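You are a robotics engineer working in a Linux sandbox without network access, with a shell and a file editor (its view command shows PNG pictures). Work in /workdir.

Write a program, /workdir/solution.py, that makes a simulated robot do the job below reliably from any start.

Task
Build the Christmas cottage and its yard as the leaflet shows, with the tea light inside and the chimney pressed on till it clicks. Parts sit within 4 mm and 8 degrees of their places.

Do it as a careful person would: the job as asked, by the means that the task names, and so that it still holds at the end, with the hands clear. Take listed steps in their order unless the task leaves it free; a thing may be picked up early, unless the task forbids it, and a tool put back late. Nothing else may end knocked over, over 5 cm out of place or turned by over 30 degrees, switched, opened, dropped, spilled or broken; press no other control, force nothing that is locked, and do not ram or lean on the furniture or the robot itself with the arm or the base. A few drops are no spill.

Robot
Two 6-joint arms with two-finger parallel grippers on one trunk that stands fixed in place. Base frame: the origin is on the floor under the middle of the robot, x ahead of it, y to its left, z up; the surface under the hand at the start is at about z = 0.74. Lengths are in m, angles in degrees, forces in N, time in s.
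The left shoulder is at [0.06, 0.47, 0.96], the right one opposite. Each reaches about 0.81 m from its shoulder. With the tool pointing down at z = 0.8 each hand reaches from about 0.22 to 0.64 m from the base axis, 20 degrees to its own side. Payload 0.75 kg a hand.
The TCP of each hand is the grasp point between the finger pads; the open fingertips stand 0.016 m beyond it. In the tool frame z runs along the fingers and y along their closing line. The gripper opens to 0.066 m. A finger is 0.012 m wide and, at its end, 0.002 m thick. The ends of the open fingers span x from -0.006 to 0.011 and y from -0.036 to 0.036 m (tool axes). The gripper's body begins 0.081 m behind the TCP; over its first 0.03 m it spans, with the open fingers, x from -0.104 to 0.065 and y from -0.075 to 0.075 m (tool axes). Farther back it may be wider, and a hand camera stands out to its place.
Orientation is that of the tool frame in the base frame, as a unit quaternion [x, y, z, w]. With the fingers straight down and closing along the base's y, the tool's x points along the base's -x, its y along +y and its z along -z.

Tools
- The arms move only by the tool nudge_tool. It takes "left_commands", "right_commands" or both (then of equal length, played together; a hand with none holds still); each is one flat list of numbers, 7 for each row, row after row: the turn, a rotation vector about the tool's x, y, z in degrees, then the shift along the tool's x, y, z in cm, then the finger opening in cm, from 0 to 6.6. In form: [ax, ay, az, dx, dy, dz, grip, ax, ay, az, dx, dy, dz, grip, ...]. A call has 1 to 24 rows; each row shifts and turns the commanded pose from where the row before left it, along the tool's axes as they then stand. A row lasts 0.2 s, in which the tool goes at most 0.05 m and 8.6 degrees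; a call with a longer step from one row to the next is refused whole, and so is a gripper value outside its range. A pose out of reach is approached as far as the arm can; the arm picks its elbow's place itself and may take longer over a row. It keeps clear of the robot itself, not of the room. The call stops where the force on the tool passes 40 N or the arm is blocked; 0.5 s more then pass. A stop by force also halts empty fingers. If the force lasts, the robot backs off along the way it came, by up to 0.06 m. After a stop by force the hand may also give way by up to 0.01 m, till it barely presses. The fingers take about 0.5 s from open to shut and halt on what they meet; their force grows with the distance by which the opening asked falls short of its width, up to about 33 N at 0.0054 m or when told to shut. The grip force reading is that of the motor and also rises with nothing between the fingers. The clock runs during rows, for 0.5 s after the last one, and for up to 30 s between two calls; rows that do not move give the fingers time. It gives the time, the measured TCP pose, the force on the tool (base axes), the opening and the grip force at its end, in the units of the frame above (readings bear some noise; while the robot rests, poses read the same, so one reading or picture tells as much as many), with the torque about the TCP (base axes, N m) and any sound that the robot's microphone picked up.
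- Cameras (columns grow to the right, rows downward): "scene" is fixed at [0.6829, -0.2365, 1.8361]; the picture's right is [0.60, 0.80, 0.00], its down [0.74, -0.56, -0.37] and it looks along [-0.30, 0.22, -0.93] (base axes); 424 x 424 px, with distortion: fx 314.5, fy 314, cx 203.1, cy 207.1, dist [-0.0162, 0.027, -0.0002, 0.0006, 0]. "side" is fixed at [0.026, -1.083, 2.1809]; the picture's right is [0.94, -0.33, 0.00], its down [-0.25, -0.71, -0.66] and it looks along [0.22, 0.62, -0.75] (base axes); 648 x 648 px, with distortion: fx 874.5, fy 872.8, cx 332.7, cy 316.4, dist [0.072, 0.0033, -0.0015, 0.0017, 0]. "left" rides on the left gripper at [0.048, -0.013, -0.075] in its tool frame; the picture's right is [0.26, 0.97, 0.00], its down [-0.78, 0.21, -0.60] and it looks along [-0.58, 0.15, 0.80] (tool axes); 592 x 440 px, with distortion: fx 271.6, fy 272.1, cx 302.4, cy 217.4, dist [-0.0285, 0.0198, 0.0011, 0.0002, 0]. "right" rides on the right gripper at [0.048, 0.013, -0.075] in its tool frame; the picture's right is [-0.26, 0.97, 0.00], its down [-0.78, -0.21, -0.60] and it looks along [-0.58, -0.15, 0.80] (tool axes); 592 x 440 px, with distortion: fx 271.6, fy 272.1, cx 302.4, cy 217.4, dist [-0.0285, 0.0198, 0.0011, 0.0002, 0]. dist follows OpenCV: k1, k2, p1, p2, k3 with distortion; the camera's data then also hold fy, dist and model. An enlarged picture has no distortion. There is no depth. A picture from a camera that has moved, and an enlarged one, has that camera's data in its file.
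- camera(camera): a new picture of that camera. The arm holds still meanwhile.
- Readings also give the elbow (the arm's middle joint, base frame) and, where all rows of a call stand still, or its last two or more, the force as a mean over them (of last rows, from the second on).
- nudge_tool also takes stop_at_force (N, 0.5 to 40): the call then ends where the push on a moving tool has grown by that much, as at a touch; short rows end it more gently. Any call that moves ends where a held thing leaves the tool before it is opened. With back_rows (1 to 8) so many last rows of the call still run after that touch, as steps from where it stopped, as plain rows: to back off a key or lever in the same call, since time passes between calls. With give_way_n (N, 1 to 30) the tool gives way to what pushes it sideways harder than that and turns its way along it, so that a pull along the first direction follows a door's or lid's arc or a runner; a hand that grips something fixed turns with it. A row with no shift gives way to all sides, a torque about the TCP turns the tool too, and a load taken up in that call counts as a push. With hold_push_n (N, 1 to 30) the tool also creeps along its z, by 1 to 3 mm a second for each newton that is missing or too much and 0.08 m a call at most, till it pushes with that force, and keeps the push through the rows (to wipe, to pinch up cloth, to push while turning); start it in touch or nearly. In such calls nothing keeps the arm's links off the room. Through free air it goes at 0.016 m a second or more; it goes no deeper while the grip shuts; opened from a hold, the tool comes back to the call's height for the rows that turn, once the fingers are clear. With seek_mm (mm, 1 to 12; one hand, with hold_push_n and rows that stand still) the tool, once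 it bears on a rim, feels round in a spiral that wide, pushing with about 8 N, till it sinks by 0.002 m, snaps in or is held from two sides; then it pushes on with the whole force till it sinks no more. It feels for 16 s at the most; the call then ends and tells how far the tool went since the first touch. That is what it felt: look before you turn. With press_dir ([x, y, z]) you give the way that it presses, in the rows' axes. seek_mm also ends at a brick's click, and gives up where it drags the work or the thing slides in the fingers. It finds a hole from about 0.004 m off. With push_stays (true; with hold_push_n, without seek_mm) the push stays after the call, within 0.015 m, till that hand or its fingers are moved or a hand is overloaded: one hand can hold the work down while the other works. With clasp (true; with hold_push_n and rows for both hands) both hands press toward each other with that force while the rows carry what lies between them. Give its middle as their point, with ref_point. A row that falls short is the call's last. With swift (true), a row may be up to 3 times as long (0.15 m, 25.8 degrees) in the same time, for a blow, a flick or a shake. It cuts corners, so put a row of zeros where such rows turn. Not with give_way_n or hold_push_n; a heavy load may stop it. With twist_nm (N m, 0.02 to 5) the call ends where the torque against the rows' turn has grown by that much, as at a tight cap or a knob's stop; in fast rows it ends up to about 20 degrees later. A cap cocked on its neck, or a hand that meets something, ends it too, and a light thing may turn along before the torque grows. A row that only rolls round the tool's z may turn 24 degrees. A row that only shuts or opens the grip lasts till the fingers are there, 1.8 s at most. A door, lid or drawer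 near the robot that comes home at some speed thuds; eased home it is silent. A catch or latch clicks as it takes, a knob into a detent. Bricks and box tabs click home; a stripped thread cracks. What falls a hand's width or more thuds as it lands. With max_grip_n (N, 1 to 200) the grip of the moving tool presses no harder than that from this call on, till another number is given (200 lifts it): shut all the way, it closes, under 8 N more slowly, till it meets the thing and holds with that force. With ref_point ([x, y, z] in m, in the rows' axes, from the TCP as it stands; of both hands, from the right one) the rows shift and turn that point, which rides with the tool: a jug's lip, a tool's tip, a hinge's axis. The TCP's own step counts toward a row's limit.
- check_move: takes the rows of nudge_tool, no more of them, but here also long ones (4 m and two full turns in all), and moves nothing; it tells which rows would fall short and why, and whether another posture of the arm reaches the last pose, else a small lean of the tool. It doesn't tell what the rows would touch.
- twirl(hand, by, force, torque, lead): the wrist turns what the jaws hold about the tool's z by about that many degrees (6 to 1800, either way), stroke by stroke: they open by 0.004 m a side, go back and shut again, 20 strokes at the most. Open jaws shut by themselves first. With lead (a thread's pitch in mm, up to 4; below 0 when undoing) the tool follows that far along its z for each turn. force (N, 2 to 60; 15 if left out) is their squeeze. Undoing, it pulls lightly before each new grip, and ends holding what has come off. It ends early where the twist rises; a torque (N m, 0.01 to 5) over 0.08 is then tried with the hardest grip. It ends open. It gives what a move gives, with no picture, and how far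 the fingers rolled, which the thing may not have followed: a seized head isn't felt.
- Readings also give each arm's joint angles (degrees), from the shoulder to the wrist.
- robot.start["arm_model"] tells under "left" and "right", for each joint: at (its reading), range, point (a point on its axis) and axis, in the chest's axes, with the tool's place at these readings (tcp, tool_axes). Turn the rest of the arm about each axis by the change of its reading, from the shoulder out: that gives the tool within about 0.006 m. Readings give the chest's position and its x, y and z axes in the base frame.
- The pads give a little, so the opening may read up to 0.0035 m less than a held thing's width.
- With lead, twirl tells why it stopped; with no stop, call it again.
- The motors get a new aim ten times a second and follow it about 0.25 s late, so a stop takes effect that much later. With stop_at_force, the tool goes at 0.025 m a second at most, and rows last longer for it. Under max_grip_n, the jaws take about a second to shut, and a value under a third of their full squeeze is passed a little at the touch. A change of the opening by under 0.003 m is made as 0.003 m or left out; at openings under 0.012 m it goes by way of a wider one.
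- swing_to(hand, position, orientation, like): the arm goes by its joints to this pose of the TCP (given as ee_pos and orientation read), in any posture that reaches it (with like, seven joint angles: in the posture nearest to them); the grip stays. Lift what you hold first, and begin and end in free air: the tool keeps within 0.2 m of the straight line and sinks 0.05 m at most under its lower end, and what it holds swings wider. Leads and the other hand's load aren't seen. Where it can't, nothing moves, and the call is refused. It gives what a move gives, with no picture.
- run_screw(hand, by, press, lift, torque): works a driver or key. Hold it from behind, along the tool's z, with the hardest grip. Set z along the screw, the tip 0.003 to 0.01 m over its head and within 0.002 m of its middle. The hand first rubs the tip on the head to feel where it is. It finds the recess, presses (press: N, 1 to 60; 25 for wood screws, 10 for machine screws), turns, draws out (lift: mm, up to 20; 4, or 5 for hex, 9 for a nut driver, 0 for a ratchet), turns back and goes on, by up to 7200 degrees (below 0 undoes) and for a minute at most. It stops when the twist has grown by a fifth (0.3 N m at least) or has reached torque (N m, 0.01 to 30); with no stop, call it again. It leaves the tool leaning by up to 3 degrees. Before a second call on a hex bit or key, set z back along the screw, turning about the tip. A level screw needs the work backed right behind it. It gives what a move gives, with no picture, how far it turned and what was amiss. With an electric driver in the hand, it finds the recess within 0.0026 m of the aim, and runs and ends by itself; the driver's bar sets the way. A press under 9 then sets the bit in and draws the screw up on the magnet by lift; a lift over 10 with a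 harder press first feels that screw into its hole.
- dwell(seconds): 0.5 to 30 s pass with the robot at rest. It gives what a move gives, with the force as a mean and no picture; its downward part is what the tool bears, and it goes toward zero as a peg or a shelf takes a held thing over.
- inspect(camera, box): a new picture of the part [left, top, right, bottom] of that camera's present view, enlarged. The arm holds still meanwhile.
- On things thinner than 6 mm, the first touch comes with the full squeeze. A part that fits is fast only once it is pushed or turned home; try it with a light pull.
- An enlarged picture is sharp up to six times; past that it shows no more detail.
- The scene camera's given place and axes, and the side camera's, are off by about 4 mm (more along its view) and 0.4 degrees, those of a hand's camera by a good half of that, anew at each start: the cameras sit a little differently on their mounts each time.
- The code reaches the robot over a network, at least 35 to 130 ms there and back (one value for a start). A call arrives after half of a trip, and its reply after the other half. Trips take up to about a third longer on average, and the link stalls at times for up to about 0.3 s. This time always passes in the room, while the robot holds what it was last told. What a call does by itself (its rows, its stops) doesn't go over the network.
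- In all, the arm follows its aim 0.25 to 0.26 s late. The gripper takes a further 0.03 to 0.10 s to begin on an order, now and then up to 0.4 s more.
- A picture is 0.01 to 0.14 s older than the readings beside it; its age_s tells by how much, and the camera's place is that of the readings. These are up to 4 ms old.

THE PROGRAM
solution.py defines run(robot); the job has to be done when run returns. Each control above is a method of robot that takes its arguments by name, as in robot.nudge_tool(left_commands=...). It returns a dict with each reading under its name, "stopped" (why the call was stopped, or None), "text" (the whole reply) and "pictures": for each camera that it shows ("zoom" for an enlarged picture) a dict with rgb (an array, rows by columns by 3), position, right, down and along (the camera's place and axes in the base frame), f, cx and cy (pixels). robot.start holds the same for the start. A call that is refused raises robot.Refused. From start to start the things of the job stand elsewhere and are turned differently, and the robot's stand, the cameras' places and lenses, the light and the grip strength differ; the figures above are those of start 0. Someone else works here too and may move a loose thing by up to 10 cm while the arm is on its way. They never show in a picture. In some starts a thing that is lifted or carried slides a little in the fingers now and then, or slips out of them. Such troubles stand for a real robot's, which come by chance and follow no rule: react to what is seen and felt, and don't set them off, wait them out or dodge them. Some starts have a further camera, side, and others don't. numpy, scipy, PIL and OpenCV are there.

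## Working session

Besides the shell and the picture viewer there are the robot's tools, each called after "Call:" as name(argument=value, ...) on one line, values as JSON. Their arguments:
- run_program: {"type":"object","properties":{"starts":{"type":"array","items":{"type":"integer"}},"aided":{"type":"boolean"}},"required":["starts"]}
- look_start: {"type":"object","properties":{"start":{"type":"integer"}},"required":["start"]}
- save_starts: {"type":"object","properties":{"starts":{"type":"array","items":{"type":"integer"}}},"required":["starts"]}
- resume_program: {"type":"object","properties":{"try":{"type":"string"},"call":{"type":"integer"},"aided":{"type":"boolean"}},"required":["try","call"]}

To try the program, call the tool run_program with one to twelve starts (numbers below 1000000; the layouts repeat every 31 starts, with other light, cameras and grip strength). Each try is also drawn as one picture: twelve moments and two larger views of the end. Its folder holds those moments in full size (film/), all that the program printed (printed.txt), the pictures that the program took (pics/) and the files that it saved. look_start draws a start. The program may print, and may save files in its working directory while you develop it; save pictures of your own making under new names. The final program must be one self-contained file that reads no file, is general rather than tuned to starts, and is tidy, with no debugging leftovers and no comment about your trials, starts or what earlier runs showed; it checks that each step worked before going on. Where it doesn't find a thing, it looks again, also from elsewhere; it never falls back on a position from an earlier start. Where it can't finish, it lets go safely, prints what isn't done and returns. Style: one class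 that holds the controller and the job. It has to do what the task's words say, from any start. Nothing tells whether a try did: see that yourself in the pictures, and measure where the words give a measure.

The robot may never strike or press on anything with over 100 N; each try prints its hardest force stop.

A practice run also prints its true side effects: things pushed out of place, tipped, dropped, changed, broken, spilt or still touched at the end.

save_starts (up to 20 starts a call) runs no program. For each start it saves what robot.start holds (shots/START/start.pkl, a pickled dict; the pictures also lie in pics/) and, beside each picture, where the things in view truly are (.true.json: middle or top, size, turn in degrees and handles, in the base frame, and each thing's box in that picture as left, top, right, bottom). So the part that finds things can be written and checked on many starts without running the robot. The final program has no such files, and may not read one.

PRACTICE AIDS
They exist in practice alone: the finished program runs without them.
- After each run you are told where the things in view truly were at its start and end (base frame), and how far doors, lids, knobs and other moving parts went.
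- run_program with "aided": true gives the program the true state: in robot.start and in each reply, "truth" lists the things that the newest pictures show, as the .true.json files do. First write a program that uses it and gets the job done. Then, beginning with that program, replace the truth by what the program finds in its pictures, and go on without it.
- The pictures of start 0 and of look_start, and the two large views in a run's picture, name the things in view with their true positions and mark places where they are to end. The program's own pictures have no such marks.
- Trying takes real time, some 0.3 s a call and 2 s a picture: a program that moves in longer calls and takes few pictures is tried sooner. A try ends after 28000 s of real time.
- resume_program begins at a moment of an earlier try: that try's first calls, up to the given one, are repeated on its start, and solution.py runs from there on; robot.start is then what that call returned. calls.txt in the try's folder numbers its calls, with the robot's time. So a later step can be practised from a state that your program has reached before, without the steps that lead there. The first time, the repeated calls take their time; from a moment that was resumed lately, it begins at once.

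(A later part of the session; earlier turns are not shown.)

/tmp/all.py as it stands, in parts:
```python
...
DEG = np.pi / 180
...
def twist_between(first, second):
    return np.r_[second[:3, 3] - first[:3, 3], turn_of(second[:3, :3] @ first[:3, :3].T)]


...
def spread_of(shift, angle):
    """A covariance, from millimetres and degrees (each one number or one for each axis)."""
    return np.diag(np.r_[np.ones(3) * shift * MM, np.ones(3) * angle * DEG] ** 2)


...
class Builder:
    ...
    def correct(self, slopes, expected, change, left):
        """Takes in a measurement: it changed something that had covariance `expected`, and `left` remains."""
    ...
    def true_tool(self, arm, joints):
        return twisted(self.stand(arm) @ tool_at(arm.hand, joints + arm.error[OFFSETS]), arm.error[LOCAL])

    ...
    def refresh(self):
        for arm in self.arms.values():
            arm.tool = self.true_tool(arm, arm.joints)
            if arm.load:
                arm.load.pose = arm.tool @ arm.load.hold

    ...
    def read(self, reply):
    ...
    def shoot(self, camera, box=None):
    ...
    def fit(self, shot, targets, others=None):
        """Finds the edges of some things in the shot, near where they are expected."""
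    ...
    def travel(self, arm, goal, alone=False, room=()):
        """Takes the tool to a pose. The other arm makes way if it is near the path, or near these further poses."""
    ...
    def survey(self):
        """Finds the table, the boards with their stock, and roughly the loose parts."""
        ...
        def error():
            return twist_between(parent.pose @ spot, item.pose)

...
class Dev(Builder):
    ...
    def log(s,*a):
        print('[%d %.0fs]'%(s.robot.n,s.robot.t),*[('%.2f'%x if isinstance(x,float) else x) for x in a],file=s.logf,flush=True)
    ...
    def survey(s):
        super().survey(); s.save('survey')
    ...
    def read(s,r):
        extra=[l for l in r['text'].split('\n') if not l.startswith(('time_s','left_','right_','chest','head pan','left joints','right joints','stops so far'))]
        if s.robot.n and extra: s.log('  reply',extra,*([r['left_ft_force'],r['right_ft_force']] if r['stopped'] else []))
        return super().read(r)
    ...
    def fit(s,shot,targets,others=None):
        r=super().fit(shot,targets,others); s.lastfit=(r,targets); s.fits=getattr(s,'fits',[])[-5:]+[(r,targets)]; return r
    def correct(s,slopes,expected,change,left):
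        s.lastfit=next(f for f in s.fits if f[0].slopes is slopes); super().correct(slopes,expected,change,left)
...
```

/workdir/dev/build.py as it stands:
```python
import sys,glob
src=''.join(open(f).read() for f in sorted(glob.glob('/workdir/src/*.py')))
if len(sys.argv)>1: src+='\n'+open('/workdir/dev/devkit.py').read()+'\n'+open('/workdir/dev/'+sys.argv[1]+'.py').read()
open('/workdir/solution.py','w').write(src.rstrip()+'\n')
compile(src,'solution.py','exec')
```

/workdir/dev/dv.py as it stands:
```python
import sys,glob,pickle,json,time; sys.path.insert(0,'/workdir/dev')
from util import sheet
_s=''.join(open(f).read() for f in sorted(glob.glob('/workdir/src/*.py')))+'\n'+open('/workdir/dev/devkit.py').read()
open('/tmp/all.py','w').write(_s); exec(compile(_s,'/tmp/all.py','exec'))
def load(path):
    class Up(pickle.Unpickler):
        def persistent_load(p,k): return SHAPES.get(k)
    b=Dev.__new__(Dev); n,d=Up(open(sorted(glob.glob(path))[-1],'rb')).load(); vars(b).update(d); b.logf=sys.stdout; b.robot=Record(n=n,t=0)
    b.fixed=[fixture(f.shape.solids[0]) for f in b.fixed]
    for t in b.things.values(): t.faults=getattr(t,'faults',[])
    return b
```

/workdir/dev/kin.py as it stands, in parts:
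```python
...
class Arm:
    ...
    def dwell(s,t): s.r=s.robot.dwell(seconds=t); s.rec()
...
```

```bash
cd /workdir && cat src/h_job.py; cat dev/exp19.py dev/devkit.py
```

```text
    # ------------------------------------------------------------ the job

    def seated(self, item, parent, spot, slack=0):
        """Whether a part is in its place. The roof, which no hole guides, is judged more strictly."""
        error, slack = difference(item.kind, parent.pose @ spot, item.pose), slack + (2 if item.kind == "roof" else 3) * MM
        return not item.holder and norm(error[:2]) < slack and abs(error[2]) < 3.5 * MM and norm(error[3:]) < 6 * DEG

    def plan_for(self, item, seat):
        return self.plan(item, ways_round(seat, PARTS[item.kind].turns), PARTS[item.kind].entry + 0.02)

    def plan_aside(self, item):
        """A plan that takes a part away from the base, to stand or lie there. A wall that lay flat could not be taken again."""
        if item.kind in PANELS and not item.holder:
            return None
        for around in ([0.45, -0.5], [0.45, -0.3], [0.4, 0.4], [0.3, -0.3], [0.3, 0.3]):
            for place in islice(self.free_places(item, np.array(around), 0.04), 1):
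                level, goals = skin_of(moved(item, place))[:, 2].min(), ways_round(place, 12) * (item.kind in FLAT_FOOTED)
                for yaw in range(0, 360, 30) if item.kind not in ("tea light", "roof") else ():
                    for frame in ways_round(flat(0, 0, 0, yaw) @ pose(turn(X * (104 if "tree" in item.kind else 92) * DEG)), 4):
                        lying = moved(item, frame)
                        goals.append(shifted(frame, np.r_[(place[:3, 3] - middle_of(lying))[:2], level - skin_of(lying)[:, 2].min()]))
                plan = self.plan(item, goals, 0.04, final=False)
                if plan:
                    return plan
        return None

    def bring(self, item, planner):
        """Gets a part into the hand that can take it to its goal, and gives the last link of the plan, if there is one."""
        for _ in range(8):
            plan = planner()
            racked = any(item is other for other in self.borne_by(self.things["rack"]))
            if racked and (not plan or abs(plan.start.grip.lean) > 5) and not self.draw_rack():
                self.locate(item)
                continue
            if not plan and (item.holder or item.kind not in PANELS or item.pose[2, 2] > 0.98):
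                return None
            if not plan:
                self.scoop(item)
            elif not item.holder:
                self.take(item, plan.start)
            elif plan.meeting:
                self.hand_over(item, plan.meeting)
            elif not plan.stopover:
                return plan.end
            elif plan.board:
                self.fit_in(item, plan.board, plan.end)
            else:
                self.set_down(item, plan.end)
        raise Trouble(f"the {item.name} doesn't get into a useful grip")

    def recover(self):
        """After some trouble: takes the hands up out of the work, and makes sure of the robot's command."""
        for arm in self.arms.values():
            if self.fast(arm.load):
                self.let_go(arm, arm.load.grip.opening, self.things["roof"])
            if gap(self.bulk(arm, arm.tool), self.others(arm.load), 0.015) < 0.015 or not arm.synced:
                path = self.raised(arm, next(self.exits(arm, arm.tool, 0.008)), arm.tool[2, 3] + 0.05)
                self.follow(arm, path[1:] or path, 0.015, free=False)
            if not arm.synced:
                self.swing(arm, tool_at(arm.hand, arm.joints))

    def persist(self, step, *arguments):
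        """Tries a step till it says that it is done; a board that has been lost is found again first."""
        reason = "it doesn't stay done"
        for _ in range(TRIES):
            try:
                for board in map(self.things.get, BOARDS):
                    for index in range(len(OUTLOOKS)):
                        if not board.sure:
                            self.find_board(board, self.outlook(index))
                if step(*arguments):
                    return
            except Trouble as trouble:
                reason = trouble
                self.log("TROUBLE", trouble)
                self.recover()
                self.doubt()
        raise Trouble(reason)

    def build(self, name, parent, spot):
        """Does one step of the leaflet; tells whether the part is now in its place."""
        item, parent = self.things[name], self.things[parent]
        self.empty_hands(item)
        self.locate(parent)
        if self.fast(item):
            self.put(item, parent.pose @ spot, SEATED, parent)
            item.sure = True
        self.locate(item)
        if not self.seated(item, parent, spot):
            if name == "roof" and self.clicked and self.seated(item, parent, spot, 0.013):
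                self.slide_roof(item, parent, spot)
            elif link := self.bring(item, lambda: self.plan_for(item, parent.pose @ spot)):
                self.fit_in(item, parent, link)
            else:
                self.make_room(item, parent.pose @ spot)
        if name == "chimney" and not self.clicked and self.seated(item, parent, spot):
            self.press_home(item, parent)
        item.done = self.seated(item, parent, spot) and (name != "chimney" or self.clicked)
        if item.done:
            self.put(item, item.pose, SEATED, parent)
        return item.done

    def lay_aside(self, item):
        """Puts a part out of the way."""
        self.empty_hands(item)
        self.locate(item)
        self.log("ASIDE", item.name)
        link = self.bring(item, lambda: self.plan_aside(item))
        if not link:
            item.sure = bool(item.holder)
            raise Trouble(f"no grip gets hold of the {item.name}")
        self.set_down(item, link)
        return True

    def empty_hands(self, kept=None):
        """Puts down whatever else a hand still holds."""
        for arm in self.arms.values():
            if arm.load and arm.load is not kept:
                self.lay_aside(arm.load)
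        return True

    def hindrances(self, item, seat):
        """As few loose neighbours of a part or of its seat as have to go for it to be taken there."""
        others = [other for other in map(self.things.get, ("snowman", "lamp") + LOOSE)
                  if not (item.holder or other is item or other.done) and gap([other], [item, moved(item, seat)], 0.2) < 0.2]
        frames, needed = [other.pose for other in others], []
        for other in others:
            other.pose = NOWHERE
        for other, frame in zip(others, frames) if others and self.plan_for(item, seat) else ():
            other.pose = frame
            if not self.plan_for(item, seat):
                other.pose = NOWHERE
                needed.append(other)
        for other, frame in zip(others, frames):
            other.pose = frame
        return needed

    def within_reach(self, item, seat, shift):
        """Whether a hand could set a part into its seat, were the base slid by that much."""
        kind, members = PARTS[item.kind], self.family(self.things["base"])
        for member in members:
            member.pose = shifted(member.pose, shift)
        result = any(self.easiest(arm, item, ways_round(shifted(seat, shift), kind.turns), grip, kind.entry + 0.02)
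                     for grip in kind.grips for arm in self.arms.values())
        for member in members:
            member.pose = shifted(member.pose, -shift)
        return result

    def make_room(self, item, seat):
        """For a part that can't be taken to its seat: slides the base, or lays aside what hinders, or else the part itself."""
        shift = self.best_shift(BOARDS[1:] + LOOSE, lambda shift: all(
            self.within_reach(item, seat, shift + [0.008, miss, 0]) for miss in (0.012, -0.012)))
        if norm(shift) <= 0.05 * self.within_reach(item, seat, 0 * Z) or not self.slide(self.things["base"], shift):
            self.lay_aside(next(filter(self.plan_aside, self.hindrances(item, seat)), item))

    def hemmed_in(self, shift):
        """The loose parts that the cottage would put out of reach before their turn, were the base slid by that much."""
        base, room, items = self.things["base"], self.fixed, []
        home, base.pose = base.pose, shifted(base.pose, shift)
        seats, built = {"base": base.pose}, []
        for name, parent, spot in STEPS:
            item, seats[name] = self.things[name], seats[parent] @ spot
            if name in LOOSE[1:] and gap([item], built + [base], 0.1) < 0.1:
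                self.fixed = room + built
                plan = self.plan_for(item, seats[name])
                if not plan or plan.start.cost > 5:
                    items.append(item)
            built.append(thing(item.kind, seats[name]))
        self.fixed, base.pose = room, home
        return items

    def borne_by(self, board):
        """The things that stand on a board, or lie well within its edges."""
        return [item for item in self.things.values() if item is not board and not item.holder and (
            item.parent is board or np.all(np.abs(carry(inverse(board.pose), middle_of(item)))[:2] < board.shape.highs[0, :2] - 0.02))]

    def in_the_way(self, board, shift, names):
        """Those of these things that a board would come too near, were it slid by that much."""
        swept, borne = [moved(board, shifted(board.pose, share * shift)) for share in (1, 0.75, 0.5, 0.25)], self.borne_by(board)
        return (item for item in self.others(*borne) if item.name in names
                and gap(swept, [item], 0.012) < np.clip(gap([board], [item], 0.012) - 2 * MM, -5 * MM, 0.01))

    def best_shift(self, names, useful=lambda shift: True):
        """The useful shift that takes the base past these things, as near as can be to where both hands reach all of it."""
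        base, table = self.things["base"], self.fixed[0].shape.solids[0]
        near = table.low[0] - 0.005 - holes_of(base)[:, 0].min()  # pressing on a seat must not tip the base over the edge
        ideal = np.array([max(near, 0.375), 0.04, base.pose[2, 3]]) - base.pose[:3, 3]
        steps = sorted(lattice((0.01 * X, 20), (0.01 * Y, 12)), key=lambda step: (step[0] < 0, norm(step * [1.5, 1, 1])))
        free = (ideal + step for step in steps if step[0] > -0.035 and not any(self.in_the_way(base, ideal + step, names)))
        return next(filter(useful, free), 0 * Z)

    def clear_way(self):
        """Lays aside the loose parts that lean on the base, keep it from being slid, or would be hemmed in by it."""
        loose = [self.things[name] for name in LOOSE]
        for item in loose[1:]:
            with suppress(Trouble):
                self.locate(item)
        shift, free = self.best_shift(BOARDS[1:] + LOOSE), self.best_shift(BOARDS[1:])
        shift = free if norm(free - shift) > 0.025 else shift * (norm(shift) > 0.025)
        leaning = [item for item in loose[1:] if gap([self.things["base"]], [item], 0.003) < 0.003]
        for item in {item.name: item for item in (*leaning, *self.in_the_way(self.things["base"], shift, LOOSE), *self.hemmed_in(shift))}.values():
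            if self.plan_aside(item):
                with suppress(Trouble):
                    self.persist(self.lay_aside, item)

    def hold_on(self, board, shift):
        """How a hand can slide a board by that much: by the base's ring, or with a corner of the shut fingertips in a hole."""
        def free(hold):
            stages = [arm_things(hold.arm.hand, shifted(hold.tool, share * shift), hold.opening) for share in (0, 0.5, 1)]
            return (gap(stages[0], borne, 0.008) >= 0.008 and gap(stages[0][2:], [board], 0.008) >= 0.008
                    and gap(sum(stages, []), self.others(board, self.fixed[0], *borne), 0.01) >= 0.01)

        way, borne, holds = unit(shift), self.borne_by(board), []
        for arm, spin, tilt in product([arm for arm in self.arms.values() if not arm.load], range(0, 360, 15), (0, 15, 28, 38)):
            if board.name == "base":
                tool = shifted(board.pose @ flat(0, 35), -0.003 * way) @ grip_pose(Z * 5 * MM * np.sin(tilt * DEG), 0, spin, tilt)
                holds.append(Record(arm=arm, tool=tool, opening=WIDE, hole=0 * Z,
                                    cost=((tilt - 15) / 25) ** 2 + 3 * norm(np.cross(tool[:3, 1], way)) ** 2))
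            tool = board.pose @ grip_pose(0 * Z, 0, spin, tilt) @ flat(-6, 0)
            holds += [Record(arm=arm, tool=shifted(tool, hole - MM * way), opening=0.035, hole=hole,
                             cost=5 + ((tilt - 38) / 10) ** 2 + 8 * norm(unit(hole) - way) ** 2
                             + 12 * norm(unit(tool[:3, 2] * [1, 1, 0]) + way) ** 2)
                      for hole in holes_of(board) if tilt and hole @ way > 0]
        for hold in holds:
            hold.cost += sum(self.strain(hold.arm, shifted(hold.tool, step)) for step in (0 * Z, shift, 0.05 * Z))
        return next((hold for hold in sorted(holds, key=lambda hold: hold.cost) if hold.cost < np.inf and free(hold)), None)

    def slide(self, board, whole):
        """Slides a board by one stroke of a shift; tells whether a hand could get at it."""
        self.log("drag", board.name, board.pose[:3, 3] * 1e3, whole * 1e3)
        for stroke in (0.07, 0.03):
            shift = whole / np.ceil(norm(whole) / stroke)
            if hold := self.hold_on(board, shift):
                break
        else:
            return False
        arm, within, by_ring = hold.arm, inverse(board.pose) @ hold.tool, not hold.hole.any()
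        arm.grip = hold.opening
        self.travel(arm, shifted(hold.tool, 0.05 * Z), room=[hold.tool, shifted(hold.tool, shift)])
        self.confirm([arm], [board])
        arm.grip = WIDE if by_ring else 0
        for height, pace in ((0.015, 0.015), (0.005, 0.01), (-0.001, 0.005)):
            self.move(arm, shifted(board.pose @ within, height * Z), pace, free=height > 0)
        if by_ring:
            self.set_grip(arm, 0, max_grip_n=FULL_SQUEEZE)
        else:
            self.press(arm, arm.aim, TOW_FORCE, 0 * Z)
            self.log("TOW", arm.hand, hold.cost, hold.tool[:3, 2], hold.hole * 1e3, twist_between(board.pose @ within, arm.tool) * U)
        for item in self.borne_by(board):
            item.parent = item.parent or board
        for item in map(self.things.get, LOOSE):
            item.sure &= item.done or gap([board], [item], 0.012) >= 0.012
        start, gone = arm.tool, 0 * Z
        goal = shifted(start, -(0.003 if by_ring else TOW_FORCE / 460) * Z)
        for _ in range(2):                                    # a second pull makes up for the arm's giving way
            if norm(shift - gone) > 0.004 and (arm.opening > 0.04 or not by_ring):
                path, goal = self.line(arm, goal, shifted(goal, shift - gone), 0.007), shifted(goal, shift - gone)
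                self.follow(arm, path, 0.012, free=False)
                gone = (arm.tool - start)[:3, 3] * [1, 1, 0] - 0.004 * unit(shift)
                self.log("stroke", shift * 1e3, twist_between(start, arm.tool) * U)
        veer = np.cross(hold.hole, gone) / (hold.hole @ hold.hole + 0.3 * board.shape.radius ** 2)
        self.relocate(board, twisted(board.pose, np.r_[gone - np.cross(veer, hold.hole), veer] * [1, 1, 0, 0, 0, 1]), ROUGHLY)
        self.set_grip(arm, WIDE if by_ring else 0)
        self.move(arm, shifted(arm.tool, 0.015 * Z), pace=0.01, free=False)
        arm.grip = hold.opening
        self.move(arm, shifted(arm.tool, 0.05 * Z), rest=2)
        self.confirm([arm], [board])
        return True

    def draw_base(self, slack=0.025):
        """Slides the base a stroke toward where both hands reach all of it; tells whether there is no more to do."""
        shift = self.best_shift(BOARDS[1:] + LOOSE)
        return norm(shift) < slack or not self.slide(self.things["base"], shift)

    def draw_rack(self):
        """Slides the rack a stroke nearer, but never far from its place; tells whether there is no more to do."""
        rack = self.things["rack"]
        if self.rack_home is None:
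            self.rack_home = rack.pose
        shift = (self.rack_home @ flat(-12, -39) - rack.pose)[:3, 3] * [1, 1, 0]
        return norm(shift) < 0.008 or any(self.in_the_way(rack, shift, BOARDS[:2] + LOOSE)) or not self.slide(rack, shift)

    def review(self):
        """Looks the whole work over from both sides, and notes which parts don't show in their places."""
        base, shares = self.things["base"], {}
        parts = self.family(base)[1:]
        for arm in self.arms.values():
            if self.watch_from(self.viewpoints(arm, self.family(base), base.pose[:3, 3] + 0.03 * Z, 0.3, elevation=50)):
                for item in parts:
                    self.unsettle(item, 1)
                for name, share in self.observe(self.enlarge(self.shoot(arm.hand), skin_of(base)), self.family(base)).items():
                    shares[name] = max(share, shares.get(name, 0))
        for name, parent, spot in STEPS:
            item = self.things[name]
            self.log("REVIEW", name, shares.get(name, -1.0), difference(item.kind, self.things[parent].pose @ spot, item.pose) * U)
            item.sure = shares.get(name, 1) > 0.4
            item.done = item.sure and self.seated(item, self.things[parent], spot)
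        return True

    def assemble(self):
        self.survey()
        self.log("SURVEYED")
        for _ in range(3):
            self.clear_way()
            with suppress(Trouble):
                self.persist(self.draw_base)
        for _ in range(2):
            for due in accumulate(LEAFLET):
                for step in self.left_of(due):
                    with suppress(Trouble):
                        self.persist(self.build, *step)
                for step in self.left_of(due):
                    self.persist(self.build, *step)
            self.persist(self.review)
            if not self.left_of(STEPS):
                break

    def left_of(self, steps):
        return [step for step in steps if step[0] not in self.things or not self.things[step[0]].done]

    def finish(self):
        """Puts down what the hands still hold, and takes them clear."""
        with suppress(Trouble):
            self.persist(self.empty_hands)
        for arm in self.arms.values():
            if arm.load:
                with suppress(Trouble):
                    self.release(arm)
        for arm in [*self.arms.values()] * 2:
            self.withdraw(arm)

    def work(self):
        try:
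            self.assemble()
        except (Trouble, self.robot.Refused) as trouble:
            print(f"Stopped: {trouble}.")
        self.finish()
        missing = [name for name, _, _ in self.left_of(STEPS)]
        print(f"Not in place: {', '.join(missing)}." if missing else "The cottage and its yard are built.")
CAP=1900
def body(b): b.work()
import pickle,time,os,traceback
np.set_printoptions(precision=2,suppress=True,linewidth=200)
U=np.array([1e3]*3+[1/DEG]*3)
def draw(view,things,targets=None,scale=1,spacing=3):
    im=cv2.resize(np.clip(view.rgb[...,::-1],0,255).astype(np.uint8),None,fx=scale,fy=scale,interpolation=cv2.INTER_CUBIC)
    e=outline(view,things,targets or things,spacing)
    if not len(e.points): return im
    off,sure=find_edges(view,e,2.5)
    for p,o,s in zip(project(view,e.points),off,sure):
        c=(0,255,0) if s>0.1 and abs(o)<1.6 else (255,0,255)
        q=np.round((p+0.5)*scale-0.5).astype(int); im[max(q[1],0):q[1]+1+(scale>1),max(q[0],0):q[0]+1+(scale>1)]=c
    return im
CAP=1450
class Counted:
    def __init__(s,robot): s.r=robot; s.start=robot.start; s.Refused=robot.Refused; s.n=0; s.truth={}; s.t=0; s.last=robot.start
    def __getattr__(s,name):
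        f=getattr(s.r,name)
        def call(**k):
            s.n+=1
            if s.n>CAP: raise RuntimeError('call cap')
            r=f(**k); s.t=r.get('time_s',s.t); s.last=r; return r
        return call
class Dev(Builder):
    def __init__(s,robot):
        s.logf=open('log.txt','w'); s.moves=[]; s.k=0; s.t0=time.time(); s.keep=True
        if {'left','right'}<=set(robot.start.get('pictures') or ()): super().__init__(Counted(robot))
        else: s.robot=Counted(robot)
    def log(s,*a):
        print('[%d %.0fs]'%(s.robot.n,s.robot.t),*[('%.2f'%x if isinstance(x,float) else x) for x in a],file=s.logf,flush=True)
    def note(s,t): s.notes=getattr(s,'notes',[])+[t]
    def send(s,arm,aims,rest=0,**o):
        before=(arm.aim.copy(),arm.joints.copy()); r=super().send(arm,aims,rest,**o)
        s.moves.append((arm.hand,before,aims,arm.aim.copy(),arm.joints.copy(),o,r['stopped'],s.robot.n))
        return r
    def seek(s,shots,item):
        before=item.pose; s.notes=[]; got=super().seek(shots,item)
        if s.notes:
            s.log('  seek#%d'%s.k,item.name,*s.notes,*(['->',difference(item.kind,before,item.pose)*U] if got else [])); s.notes=[]
            V=[s.aimed(h).views[-1] for h in shots]; cv2.imwrite('see/%03d.jpg'%s.k,np.hstack([draw(v,s.others(),[item])[:min(u.size[1] for u in V)] for v in V]),[1,90]); s.k+=1
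        return got
    def build(s,name,*a):
        if getattr(s,'current','')!=name: s.current=name; s.log('=====',name,'%.0fs real'%(time.time()-s.t0))
        ok=super().build(name,*a)
        if ok: s.save(name)
        return ok
    def survey(s):
        super().survey(); s.save('survey')
    def draw_base(s,*a):
        ok=super().draw_base(*a); s.save('drag'); return ok
    def review(s):
        s.current='review'; s.log('=====','review'); return super().review()
    def finish(s):
        s.save('finish'); s.log('GAVE UP' if s.left_of(STEPS) else 'ALL DONE',[x[0] for x in s.left_of(STEPS)]); super().finish()
    def recover(s):
        s.save('trouble'); super().recover()
    def doubt(s):
        s.log('  doubt'); super().doubt()
    def read(s,r):
        extra=[l for l in r['text'].split('\n') if not l.startswith(('time_s','left_','right_','chest','head pan','left joints','right joints','stops so far'))]
        if s.robot.n and extra: s.log('  reply',extra,*([r['left_ft_force'],r['right_ft_force']] if r['stopped'] else []))
        return super().read(r)
    def hand_over(s,item,meeting):
        super().hand_over(item,meeting); s.log('passed',item.name)
    def fit(s,shot,targets,others=None):
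        r=super().fit(shot,targets,others); s.lastfit=(r,targets); s.fits=getattr(s,'fits',[])[-5:]+[(r,targets)]; return r
    def correct(s,slopes,expected,change,left):
        s.lastfit=next(f for f in s.fits if f[0].slopes is slopes); super().correct(slopes,expected,change,left)
    def observe(s,shot,targets,others=None):
        got=super().observe(shot,targets,others); r,T=s.lastfit; d=r.change.reshape(-1,6)*U
        s.log('  see#%d'%s.k,shot.camera[0],'sur %.1f'%np.sqrt(r.change@np.linalg.solve(r.expected,r.change)),' '.join('%s%s:%d/%d(%.1f)'%('' if got.get(t.name,0)>=.55 else '~',t.name[:4]+t.name[-1]*t.name[-1].isdigit(),f,n,norm(x[:3])) for t,f,n,x in zip(T,r.found,r.seen,d) if n>=12 and (t.holder or t.name in BOARDS or t.name==getattr(s,'current','') or f<.55*n)),
              ' '.join('!%s:%.2f'%(t.name,got[t.name]) for t in targets if not any(t is u for u in T) and t.name in got))
        if s.keep:
            s.aimed(shot); os.makedirs('see',exist_ok=True)
            cv2.imwrite('see/%03d.jpg'%s.k,np.hstack([draw(v,others+targets if others else s.others(),targets)[:min(u.size[1] for u in shot.views)] for v in shot.views]),[1,90])
            if len(shot.views)>1 and shot.arm:
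                v=shot.views[-1]; s.dump('see/%03d.pkl'%s.k,Record(view=Record(**{**vars(v),'rgb':cv2.imencode('.jpg',v.rgb.astype(np.uint8),[1,96])[1]}),things={n:moved(t,t.pose) for n,t in s.things.items()},fixed=s.fixed,held=[t.name for t in s.things.values() if t.holder]))
        s.k+=1
        return got
    def plan(s,item,*a,**k):
        t=time.process_time(); p=super().plan(item,*a,**k); tl=lambda g:'%d/r%d'%(np.degrees(np.arctan2(-g.pose[2,0],-g.pose[2,2])),g.rank)
        if p and not hasattr(p,'end'): s.log('PLAN',item.name,'%.1fs'%(time.process_time()-t),'makeshift',p.start.arm.hand,tl(p.start.grip),'lean',p.start.grip.lean,float(p.start.cost)); return p
        s.log('PLAN',item.name,'%.1fs'%(time.process_time()-t),*(('start',p.start.arm.hand,tl(p.start.grip),float(p.start.cost),'end',p.end.arm.hand,tl(p.end.grip),float(p.end.cost),'meet %s %.1f'%(tl(p.meeting.grip),p.meeting.cost) if p.meeting else 'STOP %s'%(p.end.frame[:3,3]*1e3).round() if p.stopover else '','= %.1f'%p.cost) if p else ('none',)))
        return p
    def pinpoint(s,item):
        before=item.pose; shots=super().pinpoint(item); s.aimed(shots[-1]); os.makedirs('see',exist_ok=True)
        cv2.imwrite('see/pin%03d.jpg'%s.k,np.hstack([draw(h.views[-1],s.others(),[item])[:424] for h in shots]),[1,90])
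        s.log('PIN#%d'%s.k,item.name,item.sure,middle_of(item)*1e3,'tilt %.0f'%np.degrees(np.arccos(item.pose[2,2].clip(-1,1))),*getattr(s,'notes',[])); s.notes=[]
        s.k+=1
        if not item.sure: s.pin=(item.name,before,shots); s.save('pin'); del s.pin
        return shots
    def dump(s,path,obj):
        class P(pickle.Pickler):
            def persistent_id(p,o): return 'marks' if isinstance(o,np.ndarray) and o.ndim==2 and o.shape[1]==14 else next((k for k,v in SHAPES.items() if v is o),None) if isinstance(o,Record) and hasattr(o,'solids') else None
        with open(path,'wb') as f: P(f).dump(obj)
    def save(s,name):
        s.dump('cp_%s_%d.pkl'%(name.replace(' ',''),s.robot.n),(s.robot.n,{k:v for k,v in vars(s).items() if k not in('robot','logf','fits','lastfit')+('moves',)*(name!='end')}))
    def restore(s,path):
        class Up(pickle.Unpickler):
            def persistent_load(p,k): return SHAPES.get(k)
        n,d=Up(open(path,'rb')).load(); d.pop('t0'); vars(s).update(d); s.robot.n=n
def truths(reply):
    t=reply.get('truth') or []
    return t['things'] if isinstance(t,dict) else t
def run(robot):
    b=Dev(robot)
    try: body(b)
    except Exception: traceback.print_exc(file=b.logf); print('EXC')
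    b.save('end')
```

```bash
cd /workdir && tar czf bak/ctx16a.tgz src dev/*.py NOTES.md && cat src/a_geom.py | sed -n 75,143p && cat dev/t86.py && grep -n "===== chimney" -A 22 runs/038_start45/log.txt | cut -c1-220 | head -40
```

```text
def lever(offset):
    """The matrix that refers a twist to a point which lies at this offset."""
    result = np.eye(6)
    result[:3, 3:] = np.cross(np.eye(3), offset).T
    return result


def both(rotation):
    """The matrix that turns both halves of a twist."""
    return np.kron(np.eye(2), rotation)


def between(first, second, share):
    return twisted(first, share * twist_between(first, second))


def yaw_of(frame):
    return np.arctan2(frame[1, 0], frame[0, 0])


# ---------------------------------------------------------------- the arms' kinematics

SIDE = {"left": 1, "right": -1}
UPPER_ARM = np.array([0.05955, 0, 0.3])
FOREARM, HAND = 0.3, 0.1997
JOINT_LOW = np.array([-169, -98, 26, -120, 12, -169]) * DEG   # short of the stops, and of a straight elbow or wrist
JOINT_HIGH = np.array([169, 68.5, 172, 120, 120, 169]) * DEG
DOWN = np.diag([-1.0, 1.0, -1.0])


def shoulder(hand):
    return np.array([0.06, 0.47 * SIDE[hand], 0.96])


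def chain(hand, joints):
    """The tool's pose, and each joint's point and axis."""
    upward = -SIDE[hand] * Z
    rotation, position, points, axes = np.eye(3), shoulder(hand), [], []
    for angle, axis, link in zip(joints, (upward, Y, Y, upward, Y, upward),
                                 (0 * Z, UPPER_ARM, FOREARM * Z, 0 * Z, 0 * Z, HAND * Z)):
        points.append(position)
        axes.append(rotation @ axis)
        rotation = rotation @ turn(axis * angle)
        position = position + rotation @ link
    return pose(rotation, position), np.array(points), np.array(axes)


def tool_at(hand, joints):
    return chain(hand, joints)[0]


def joints_for(hand, tool):
    """The elbow-up joint angles for a tool pose, or None where it is too far."""
    sign, upper = -SIDE[hand], norm(UPPER_ARM)
    wrist = tool[:3, 3] - HAND * tool[:3, 2] - shoulder(hand)
    cosine = (wrist @ wrist - upper ** 2 - FOREARM ** 2) / (2 * upper * FOREARM)
    if abs(cosine) > 1:
        return None
    bend, crank = np.arccos(cosine), np.arctan2(UPPER_ARM[0], UPPER_ARM[2])
    waist = np.arctan2(wrist[1], wrist[0])
    lift = (np.arctan2(norm(wrist[:2]), wrist[2]) - crank
            - np.arctan2(FOREARM * np.sin(bend), upper + FOREARM * cosine))
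    rest = (turn(Z * waist) @ turn(Y * (lift + bend + crank))).T @ tool[:3, :3]
    return np.array([sign * waist, lift, bend + crank, sign * np.arctan2(rest[1, 2], rest[0, 2]),
                     np.arccos(np.clip(rest[2, 2], -1, 1)), sign * np.arctan2(rest[2, 1], -rest[2, 0])])


from dv import *
import copy
def pic(p):
    j=json.load(open(p)); j['rgb']=cv2.imread(p[:-4]+'png')[...,::-1]; return j
last=[]
for p in sorted(glob.glob('/workdir/runs/038_start45/pics/*_right.json')):
    b=load('/workdir/runs/038_start45/cp_trouble_658*'); a=b.arms['right']; b.keep=False
    v=view_of(pic(p)); a.joints=joints_for('right',v.pose@inverse(a.lens)); a.error[12:18]=0; b.refresh()
    if any(norm(a.joints-l)<.2 for l in last): continue
    last.append(a.joints)
    shot=b.aimed(Record(camera='right',arm=a,views=[v],given=v.pose,moment=b.moment)); v.hands=v.hands[-2:]
    k=int(p.split('/')[-1][:3]); T=[b.things[n] for n in ('board','rack','snowman','lamp','fence 1','fence 2')+('base',)*(k>140)]
    loc=slice(a.slot.start+12,a.slot.start+18); before=a.tool.copy()
    for s in (spread_of(8,2),spread_of(3,1)):
        b.spread[loc,loc]+=s; r=b.fit(shot,T); b.correct(r.slopes,r.expected,r.change,r.spread)
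    print(k,(a.joints/DEG).round(),'%.2f/%d'%(r.overall,r.seen.sum()),(twist_between(before,a.tool)*U).round(1))
304:[537 905s] ===== chimney 1339s real
305-[537 905s] PLAN chimney 3.2s start right 90/r0 3.51 end right 90/r0 1.15  = 9.3
306-[543 928s]   doubt
307-[543 928s]   see#157 r sur 0.0  !board:0.00 !snowman:0.00 !pink tree:0.00 !red tree:0.00 !chimney:0.00
308-[543 928s]   seek#158 chimney 0.15>0.30
309-[543 928s] TROUBLE the chimney is not where it was expected
310-[543 928s]   doubt
311-[546 939s]   see#159 r sur 0.6 boar:80/81(0.7) rack:36/37(1.2) 
312-[550 947s]   see#160 r sur 0.8 boar:98/103(1.0) 
313-[553 947s] PIN#161 chimney True [ 587.39 -204.37  768.54] tilt 85 0.86/1.04/0.76 0.62/0.75/0.78 0.63/0.67/0.78 0.55/0.66/0.44 0.54/0.56/0.32 0.35/1.04/0.77
314-[553 947s] PLAN chimney 3.6s start right 90/r0 3.47 end right 90/r0 1.15  = 9.2
315-[556 955s]   doubt
316-[556 955s]   see#162 r sur 0.0  !board:0.00 !snowman:0.00 !pink tree:0.00 !red tree:0.00 !chimney:0.00
317-[556 955s]   seek#163 chimney 0.13>0.50
318-[556 955s] TROUBLE the chimney is not where it was expected
319-[556 955s]   doubt
320-[559 964s]   see#164 r sur 0.6 boar:83/83(0.9) rack:35/36(0.9) 
321-[563 972s]   see#165 r sur 0.7 boar:100/106(0.9) 
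322-[566 972s] PIN#166 chimney True [ 587.6  -204.52  768.28] tilt 85 0.87/1.04/0.78 0.69/0.81/0.66 0.75/0.79/0.78 0.55/0.67/0.78 0.32/0.34/0.43 0.35/1.04/0.76
323-[566 972s] PLAN chimney 3.9s start right 90/r0 3.59 end right 90/r0 1.15  = 9.3
324-[569 981s]   doubt
325-[569 981s]   see#167 r sur 0.0  !board:0.00 !snowman:0.00 !lamp:0.00 !pink tree:0.00 !red tree:0.00 !chimney:0.00
326-[569 981s]   seek#168 chimney 0.15>0.34
```

```bash
cd /workdir && bash dev/tw 38 122 | cut -c1-260 | head -20; grep -n "def search" -A 45 src/c_vision.py
```

```text
--- 122
167:def search(view, others, targets, spread, trials=3000):
168-    """The targets' twists, within their joint covariance, at which their edges agree best with the picture."""
169-    edges = outline(view, others + targets, targets)
170-    if len(edges.points) < 6:
171-        return np.zeros(len(spread))
172-    chosen = np.flatnonzero(edges.known | (edges.known.sum() < 40))
173-    edges = Record(**{name: values[chosen[::len(chosen) // 250 + 1]] for name, values in vars(edges).items()})
174-    root = np.linalg.cholesky(spread)
175-    slopes = edge_slopes(edges, targets, edges.across / edges.pixel[:, None]) @ root
176-    power, axes = np.linalg.eigh(slopes.T @ slopes / len(slopes))
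177-    sizes = np.sqrt(np.maximum(power[-6:], 1e-9))
178-    axes, pixels = root @ axes[:, -6:] / sizes, project(view, edges.points)
179-    rates = np.stack([project(view, edges.points + MM * axis) - pixels for axis in np.eye(3)], -1) / MM
180-    drift = np.stack([edge_slopes(edges, targets, rates[:, row]) @ axes for row in (0, 1)], 1)
181-    stride = np.einsum("nij,nj->ni", rates, edges.across * edges.pixel[:, None])
182-    spans, best, step = 3 * sizes, np.zeros((1, 6)), np.inf
183-    while step > 2 and spans.max() > 3:
184-        step = 2.0
185-        while np.prod(2 * (spans // step) + 1) * len(best) > trials:
186-            step *= 1.1
187-        tries = (best[:, None] + lattice(*zip(np.eye(6) * step, (spans // step).astype(int)))).reshape(-1, 6)
188-        image = np.log(cv2.GaussianBlur(view.rgb, (0, 0), 0.7 * step) + 20)
189-        places = pixels + (drift @ tries.T).transpose(2, 0, 1)
190-        rise = colours_at(image, places + 1.2 * step * stride) - colours_at(image, places - 1.2 * step * stride)
191-        scores = np.clip(agreement(rise, edges.contrast, 0.7) / (0.6 * norm(edges.contrast)), 0, 1).mean(1)
192-        best = tries[np.argsort(-scores * np.exp(-norm(tries / sizes) ** 2 / 80))[:4]]
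193-        spans = np.minimum(spans, 0.7 * step)
194-    return axes @ best[0]
195-
196-
197-def lattice(*steps):
198-    """All sums of whole multiples of some twists, each given as (twist, greatest multiple)."""
199-    counts = np.meshgrid(*[np.arange(-count, count + 1) for _, count in steps])
200-    return sum(count.reshape(-1, 1) * np.asarray(twist) for count, (twist, _) in zip(counts, steps))
201-
202-
203-def spread_of(shift, angle):
204-    """A covariance, from millimetres and degrees (each one number or one for each axis)."""
205-    return np.diag(np.r_[np.ones(3) * shift * MM, np.ones(3) * angle * DEG] ** 2)
206-
207-
208-# ---------------------------------------------------------------- finding things by their colours
209-
210-HUE_AXES = np.array([[0.333, 0.333, 0.333], [0.707, 0, -0.707], [-0.408, 0.816, -0.408]], np.float32)
211-BEARINGS = unit(Rotation.create_group("I").apply([0.3, 0.15, 1]))
212-grep: /workdir/runs/38_start122/log.txt: No such file or directory
```

```bash
cd /workdir && bash dev/tw 038 122 | cut -c1-260 | head -12; grep -n "reply" runs/038_start122/log.txt | head -5 | cut -c1-250; cd dev; export OMP_NUM_THREADS=1 OPENBLAS_NUM_THREADS=1; timeout 500 python t86.py 2>&1 | tail -40
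```

```text
--- 122
drag base [595.5 18.3 TOW l [ 0.6 -0.0 -0.7] [-89.1 18.4 0.0] [-1.0 0.5 -3.2 -1 st [-53.6 9.4 0.0 - st [-74.2 8.6 0.1 -
drag base [523.5 34.6 st [-51.0 6.8 1.8 - st [-59.8 5.8 1.8 -
drag rack [614.2 363. TOW l [ 0.5 -0.3 -0.7] [-111.2 98.5 0.1 ] [-2.4 -0.9 -4.3 st [-24.4 7.6 -1.5  st [-41.8 12.8 -1.3FETCH pink tree -5 [ 0.8 0.1 -1.0 1.8 -0.3 -0.4] 20.6

60:[129 244s]   reply ['stopped in row 1 (left hand): the force on the tool passed its limit at 40 N (the readings are from after the stop); the commanded pose is now the measured one'] [-4.3, 2.8, 0.0] [0.9, 0.5, -0.6]
366:[664 1067s]   reply ['heard: snap']
0 [51. 14. 75. -0. 92. 51.] 0.93/197 [ 0.6  0.7 -0.1 -0.1 -0.  -0.3]
12 [ 38. -24. 121.  -2.  71.  11.] 0.79/292 [ 0.9  0.9  0.   0.1  0.1 -0.2]
20 [ 43.   9.  97.   2.  81. -12.] 0.90/235 [ 0.8  1.2 -1.3 -0.1 -0.1 -0.4]
23 [ 44.  34.  79. -10.  53.  36.] 0.96/142 [ 0.4  0.3 -0.9 -0.1  0.1 -0.1]
27 [ 31.  46.  52.  10.  82. -60.] 0.94/143 [ 0.5 -0.7 -0.  -0.1 -0.  -0.1]
33 [14. 48. 61.  4. 55. -2.] 0.95/78 [-0.2  0.  -0.1  0.   0.  -0.1]
36 [ 26.  57.  50. -29.  62.  68.] 0.91/57 [-1.1 -0.1 -0.3  0.1 -0.2 -0.1]
43 [  1.  23.  98.  10.  44. -19.] 0.90/85 [-3.5  1.2 -1.5 -0.3 -1.1 -0.4]
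47 [ -11.   43.   63.   24.   84. -106.] 0.90/134 [-0.6  0.  -1.3  0.   0.6 -0.1]
54 [  18.   16.  119.   26.   61. -132.] 0.86/92 [ 0.   0.4 -0.5  0.1  0.  -0.2]
61 [ 40.  28.  97.  -4.  79. 162.] 0.84/90 [ 0.5  0.  -1.1 -0.2  0.3 -0.2]
69 [ 16.  47.  63.  25.  70. -83.] 0.95/146 [ 0.2 -1.5 -0.4  0.   0.1 -0.1]
74 [28. 50. 54. -1. 74. 28.] 0.94/94 [-0.3  0.3 -2.2 -0.5 -1.  -0.4]
82 [ 33.  54.  49.   7.  77. 128.] 0.91/205 [ 0.4 -0.6 -1.1 -0.1  0.1 -0.1]
95 [ -19.   46.   85.   34.   98. -151.] 0.70/123 [-4.5  5.  -1.9  0.1 -0.1 -0.9]
106 [-20.   3. 136.  35.  36. -77.] 0.87/89 [-0.7  2.8 -1.1 -0.2  0.1 -0.2]
110 [ -22.   31.   91.   17.   80. -148.] 0.83/108 [-1.3  0.9 -0.3  0.1  0.2 -0.1]
132 [ 52.  50.  56.  13.  67. -40.] 0.71/32 [-0.   0.2  0.2 -0.   0.1  0. ]
143 [ 58.  42.  68.  12.  60. -35.] 0.65/14 [ 0.4 -0.1 -0.1 -0.  -0.1 -0.2]
162 [  23.   38.   69.   33.   92. -118.] 0.91/204 [ 0.4  0.3 -0.9 -0.1  0.1 -0.2]
199 [ 82.  27.  86. -31.  55.  71.] 0.95/226 [ 1.5  0.2 -0.2  0.  -0.  -0.3]
236 [ 78.   9. 117. -22.  30.  39.] 0.88/143 [ 1.6  2.3 -2.1 -0.2 -0.1 -0.2]
281 [  32.   16.  127.   71.   50. -128.] 0.70/188 [ 0.9  1.7 -0.   0.1  0.3 -0.3]
307 [ 56.  11. 143. -82.  37. 135.] 0.83/272 [ 0.5 -0.2 -0.4 -0.  -0.1 -0.2]
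324 [ 60.  56.  45.   3.  84. 155.] 0.90/41 [ 0.9 -0.1 -1.  -0.  -0.1 -0.1]
344 [ 60.  60.  37.   1.  92. 156.] 0.91/50 [ 0.8  0.2 -0.7 -0.  -0.3 -0.1]
365 [ 49.  13. 114.  61.  37. -87.] 0.92/102 [ 1.2  0.2 -0.3  0.2  0.   0. ]
409 [  28.   10.  117.   57.   60. -112.] 0.72/167 [ 1.3  6.2 10.2 -3.5  0.6 -1.1]
459 [ 99.  15. 103. -47.  61.  96.] 0.81/220 [ 0.8  0.8 -0.4  0.  -0.2 -0.3]
503 [ 84.  31.  83. -45.  64.  92.] 0.91/231 [ 0.8  0.7 -0.4  0.  -0.1 -0.3]
560 [ 86.  18. 103. -50.  50.  89.] 0.97/218 [ 1.5  0.1 -0.5  0.  -0.1 -0.3]
584 [26. 65. 28. -4. 92. 86.] 0.96/109 [12.  -9.5 -0.5  0.4  0.5 -0.9]
```

```bash
cd /workdir && sed -n 50,72p runs/038_start122/log.txt | cut -c1-230; sed -n 126,131p runs/038_start122/calls.txt | cut -c1-300; cat dev/exp22.py | head -30
```

```text
[107 210s]   see#48 r sur 1.1 base:65/69(1.5) boar:132/138(0.8) snow:24/45(1.0) 
[110 210s] PIN#49 chimney True [ 480.73 -449.26  756.21] tilt 180 0.56/0.90/0.93 0.42/0.59/0.93 0.40/0.55/0.24 0.32/0.49/0.24 0.33/0.48/0.24 0.35/0.90/0.09
[110 210s] drag base [595.5   18.3  760.01] [-133.96   21.7     0.  ]
[112 216s]   see#50 l sur 1.2 base:355/363(2.5) 
[116 222s] TOW left 5.03 [ 0.61 -0.08 -0.79] [-89.19  18.45   0.02] [-1.04  0.58 -3.24 -1.29  1.26  1.43]
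[117 225s] stroke [-66.98  10.85   0.  ] [-53.61   9.45   0.02  -1.48  -1.85   0.34]
[118 227s] stroke [-66.98  10.85   0.  ] [-74.22   8.67   0.17  -1.78  -1.69   0.1 ]
[122 232s]   see#51 l sur 0.9 base:291/302(5.5) boar:21/21(0.6) 
[122 232s] drag base [523.51  34.66 760.01] [-56.17   5.34   0.  ]
[125 239s]   see#52 l sur 1.1 base:297/336(1.4) boar:69/70(1.4) ~snow:7/18(1.4) 
[129 244s]   reply ['stopped in row 1 (left hand): the force on the tool passed its limit at 40 N (the readings are from after the stop); the commanded pose is now the measured one'] [-4.3, 2.8, 0.0] [0.9, 0.5, -0.6]
[130 247s] stroke [-56.17   5.34   0.  ] [-51.02   6.85   1.81  -0.21  -0.7    0.19]
[131 248s] stroke [-56.17   5.34   0.  ] [-59.82   5.82   1.8   -0.19  -0.76  -0.06]
[135 253s]   see#53 l sur 0.6 base:171/187(2.3) boar:82/82(0.5) !snowman:0.39
[135 253s] ===== post 1 499s real
[135 253s] PLAN post 1 0.1s start left 10/r0 0.01 end left 10/r0 0.02  = 0.1
[138 258s]   see#54 l sur 1.9 base:99/99(0.7) rack:218/221(1.0) post1:108/178(0.9) 
[138 258s]   seek#55 post 1 0.67>0.70
[142 264s] closed post 1 17.30 18.00 [-0.04 -0.   -1.33  0.   -0.17 -0.  ]
[144 267s] PLAN post 1 0.0s start left 9/r0 0.00 end left 9/r0 0.01  = 0.0
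[149 277s]   see#56 r sur 1.3 base:238/248(1.4) post1:42/43(1.8) 
[149 277s]   see#57 l sur 0.9 base:208/251(0.5) rack:34/36(0.4) post1:52/55(0.6) 
[154 279s]   see#58 r sur 2.0 base:362/414(0.2) rack:44/49(0.9) post1:140/142(0.4) 
126 240.8 s nudge_tool
127 241.8 s nudge_tool
128 242.9 s nudge_tool
129 243.9 s nudge_tool
130 246.8 s nudge_tool
131 248.0 s nudge_tool
CAP=700
def body(b):
    global TOW_FORCE,RING_COST,TOW_TILT
    b.survey(); RING_COST=100
    TOW_FORCE,TOW_TILT={'29':(6,15),'60':(6,30),'91':(9,38)}[os.getcwd().split('start')[-1]]
    b.log('force',TOW_FORCE)
    with suppress(Trouble): b.persist(b.draw_base)
```

```bash
cd /workdir && cat > dev/exp23.py <<'E'
CAP=400
def body(b):
    import copy
    b.survey(); a=b.arms['right']
    for q in ([28,50,54,-1,74,28],[26,58,40,-4,86,86],[26,61,34,-4,90,86],[26,65,27,-4,92,86],[26,65,27,-4,92,30],[26,60,27,-4,92,86],[30,65,27,-4,92,86],[22,65,27,-4,92,86],[26,65,27,4,92,86],[26,58,40,-4,86,86]):
        try: b.travel(a,b.true_tool(a,np.array(q)*DEG))
        except Trouble as t: b.log(q,t); continue
        r=b.robot.last
        for rep in range(2):
            shot=b.shoot('right'); T=[t for t in b.things.values() if t.sure]
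            keep=(b.spread.copy(),{n:t.pose for n,t in b.things.items()},[x.error.copy() for x in (*b.arms.values(),b.scene)])
            loc=slice(a.slot.start+12,a.slot.start+18); before=a.tool.copy()
            for s in (spread_of(8,2),spread_of(3,1)):
                b.spread[loc,loc]+=s; f=b.fit(shot,T); b.correct(f.slopes,f.expected,f.change,f.spread)
            b.log(q,(a.joints/DEG).round(1),r['right_joint angles'],r['right_ft_force'],r['right_elbow'],'%.2f/%d'%(f.overall,f.seen.sum()),(twist_between(before,a.tool)*U).round(1))
            b.spread=keep[0]
            for n,t in b.things.items(): t.pose=keep[1][n]
            for x,e in zip((*b.arms.values(),b.scene),keep[2]): x.error=e
            b.refresh()
            if not rep: r=b.read(b.robot.dwell(seconds=2))
E
python dev/build.py exp23
```

```text
(no output)
```

Call:
run_program(starts=[45], aided=true)

```text
start 45: the program ran to its end; ended at 121 s after 59 calls; force stops 0; side effects: none; picture: runs/039_start45/film.png
truly, at the start (base frame, m): snowy yard base middle [0.461, 0.028, 0.752], turned 87.0 degrees; grooved corner post middle [0.341, 0.414, 0.785], turned -90.0 degrees; grooved corner post middle [0.341, 0.348, 0.785], turned -90.0 degrees; grooved corner post middle [0.341, 0.282, 0.785], turned -90.0 degrees; grooved corner post middle [0.342, 0.216, 0.785], turned -90.0 degrees; door wall middle [0.401, 0.379, 0.793], turned -90.0 degrees; window wall middle [0.402, 0.249, 0.793], turned -90.0 degrees; gable wall middle [0.461, 0.399, 0.812], turned -90.0 degrees; gable wall middle [0.536, 0.4, 0.812], turned -90.0 degrees; battery tea light middle [0.308, -0.264, 0.765], turned -43.0 degrees; cottage roof middle [0.512, 0.263, 0.794], turned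 -90.0 degrees; picket fence middle [0.357, -0.351, 0.77], turned -94.0 degrees; picket fence middle [0.412, -0.355, 0.77], turned -94.0 degrees; green brush tree middle [0.526, -0.108, 0.782], turned -109.0 degrees; pink brush tree middle [0.688, -0.32, 0.753], turned -91.0 degrees; red brush tree middle [0.593, -0.438, 0.788], turned 12.0 degrees
truly, at the end (base frame, m): snowy yard base middle [0.461, 0.028, 0.752], turned 87.0 degrees; grooved corner post middle [0.341, 0.414, 0.785], turned -90.0 degrees; grooved corner post middle [0.341, 0.348, 0.785], turned -90.0 degrees; grooved corner post middle [0.341, 0.282, 0.785], turned -90.0 degrees; grooved corner post middle [0.342, 0.216, 0.785], turned -90.0 degrees; door wall middle [0.401, 0.379, 0.793], turned -90.0 degrees; window wall middle [0.402, 0.249, 0.793], turned -90.0 degrees; gable wall middle [0.461, 0.399, 0.812], turned -90.0 degrees; gable wall middle [0.536, 0.4, 0.812], turned -90.0 degrees; battery tea light middle [0.308, -0.264, 0.765], turned -43.0 degrees; cottage roof middle [0.512, 0.263, 0.794], turned -90.0 degrees; picket fence middle [0.357, -0.351, 0.77], turned -94.0 degrees; picket fence middle [0.412, -0.355, 0.77], turned -94.0 degrees; green brush tree middle [0.526, -0.108, 0.782], turned -109.0 degrees; pink brush tree middle [0.688, -0.32, 0.753], turned -91.0 degrees; red brush tree middle [0.593, -0.438, 0.788], turned 12.0 degrees
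```

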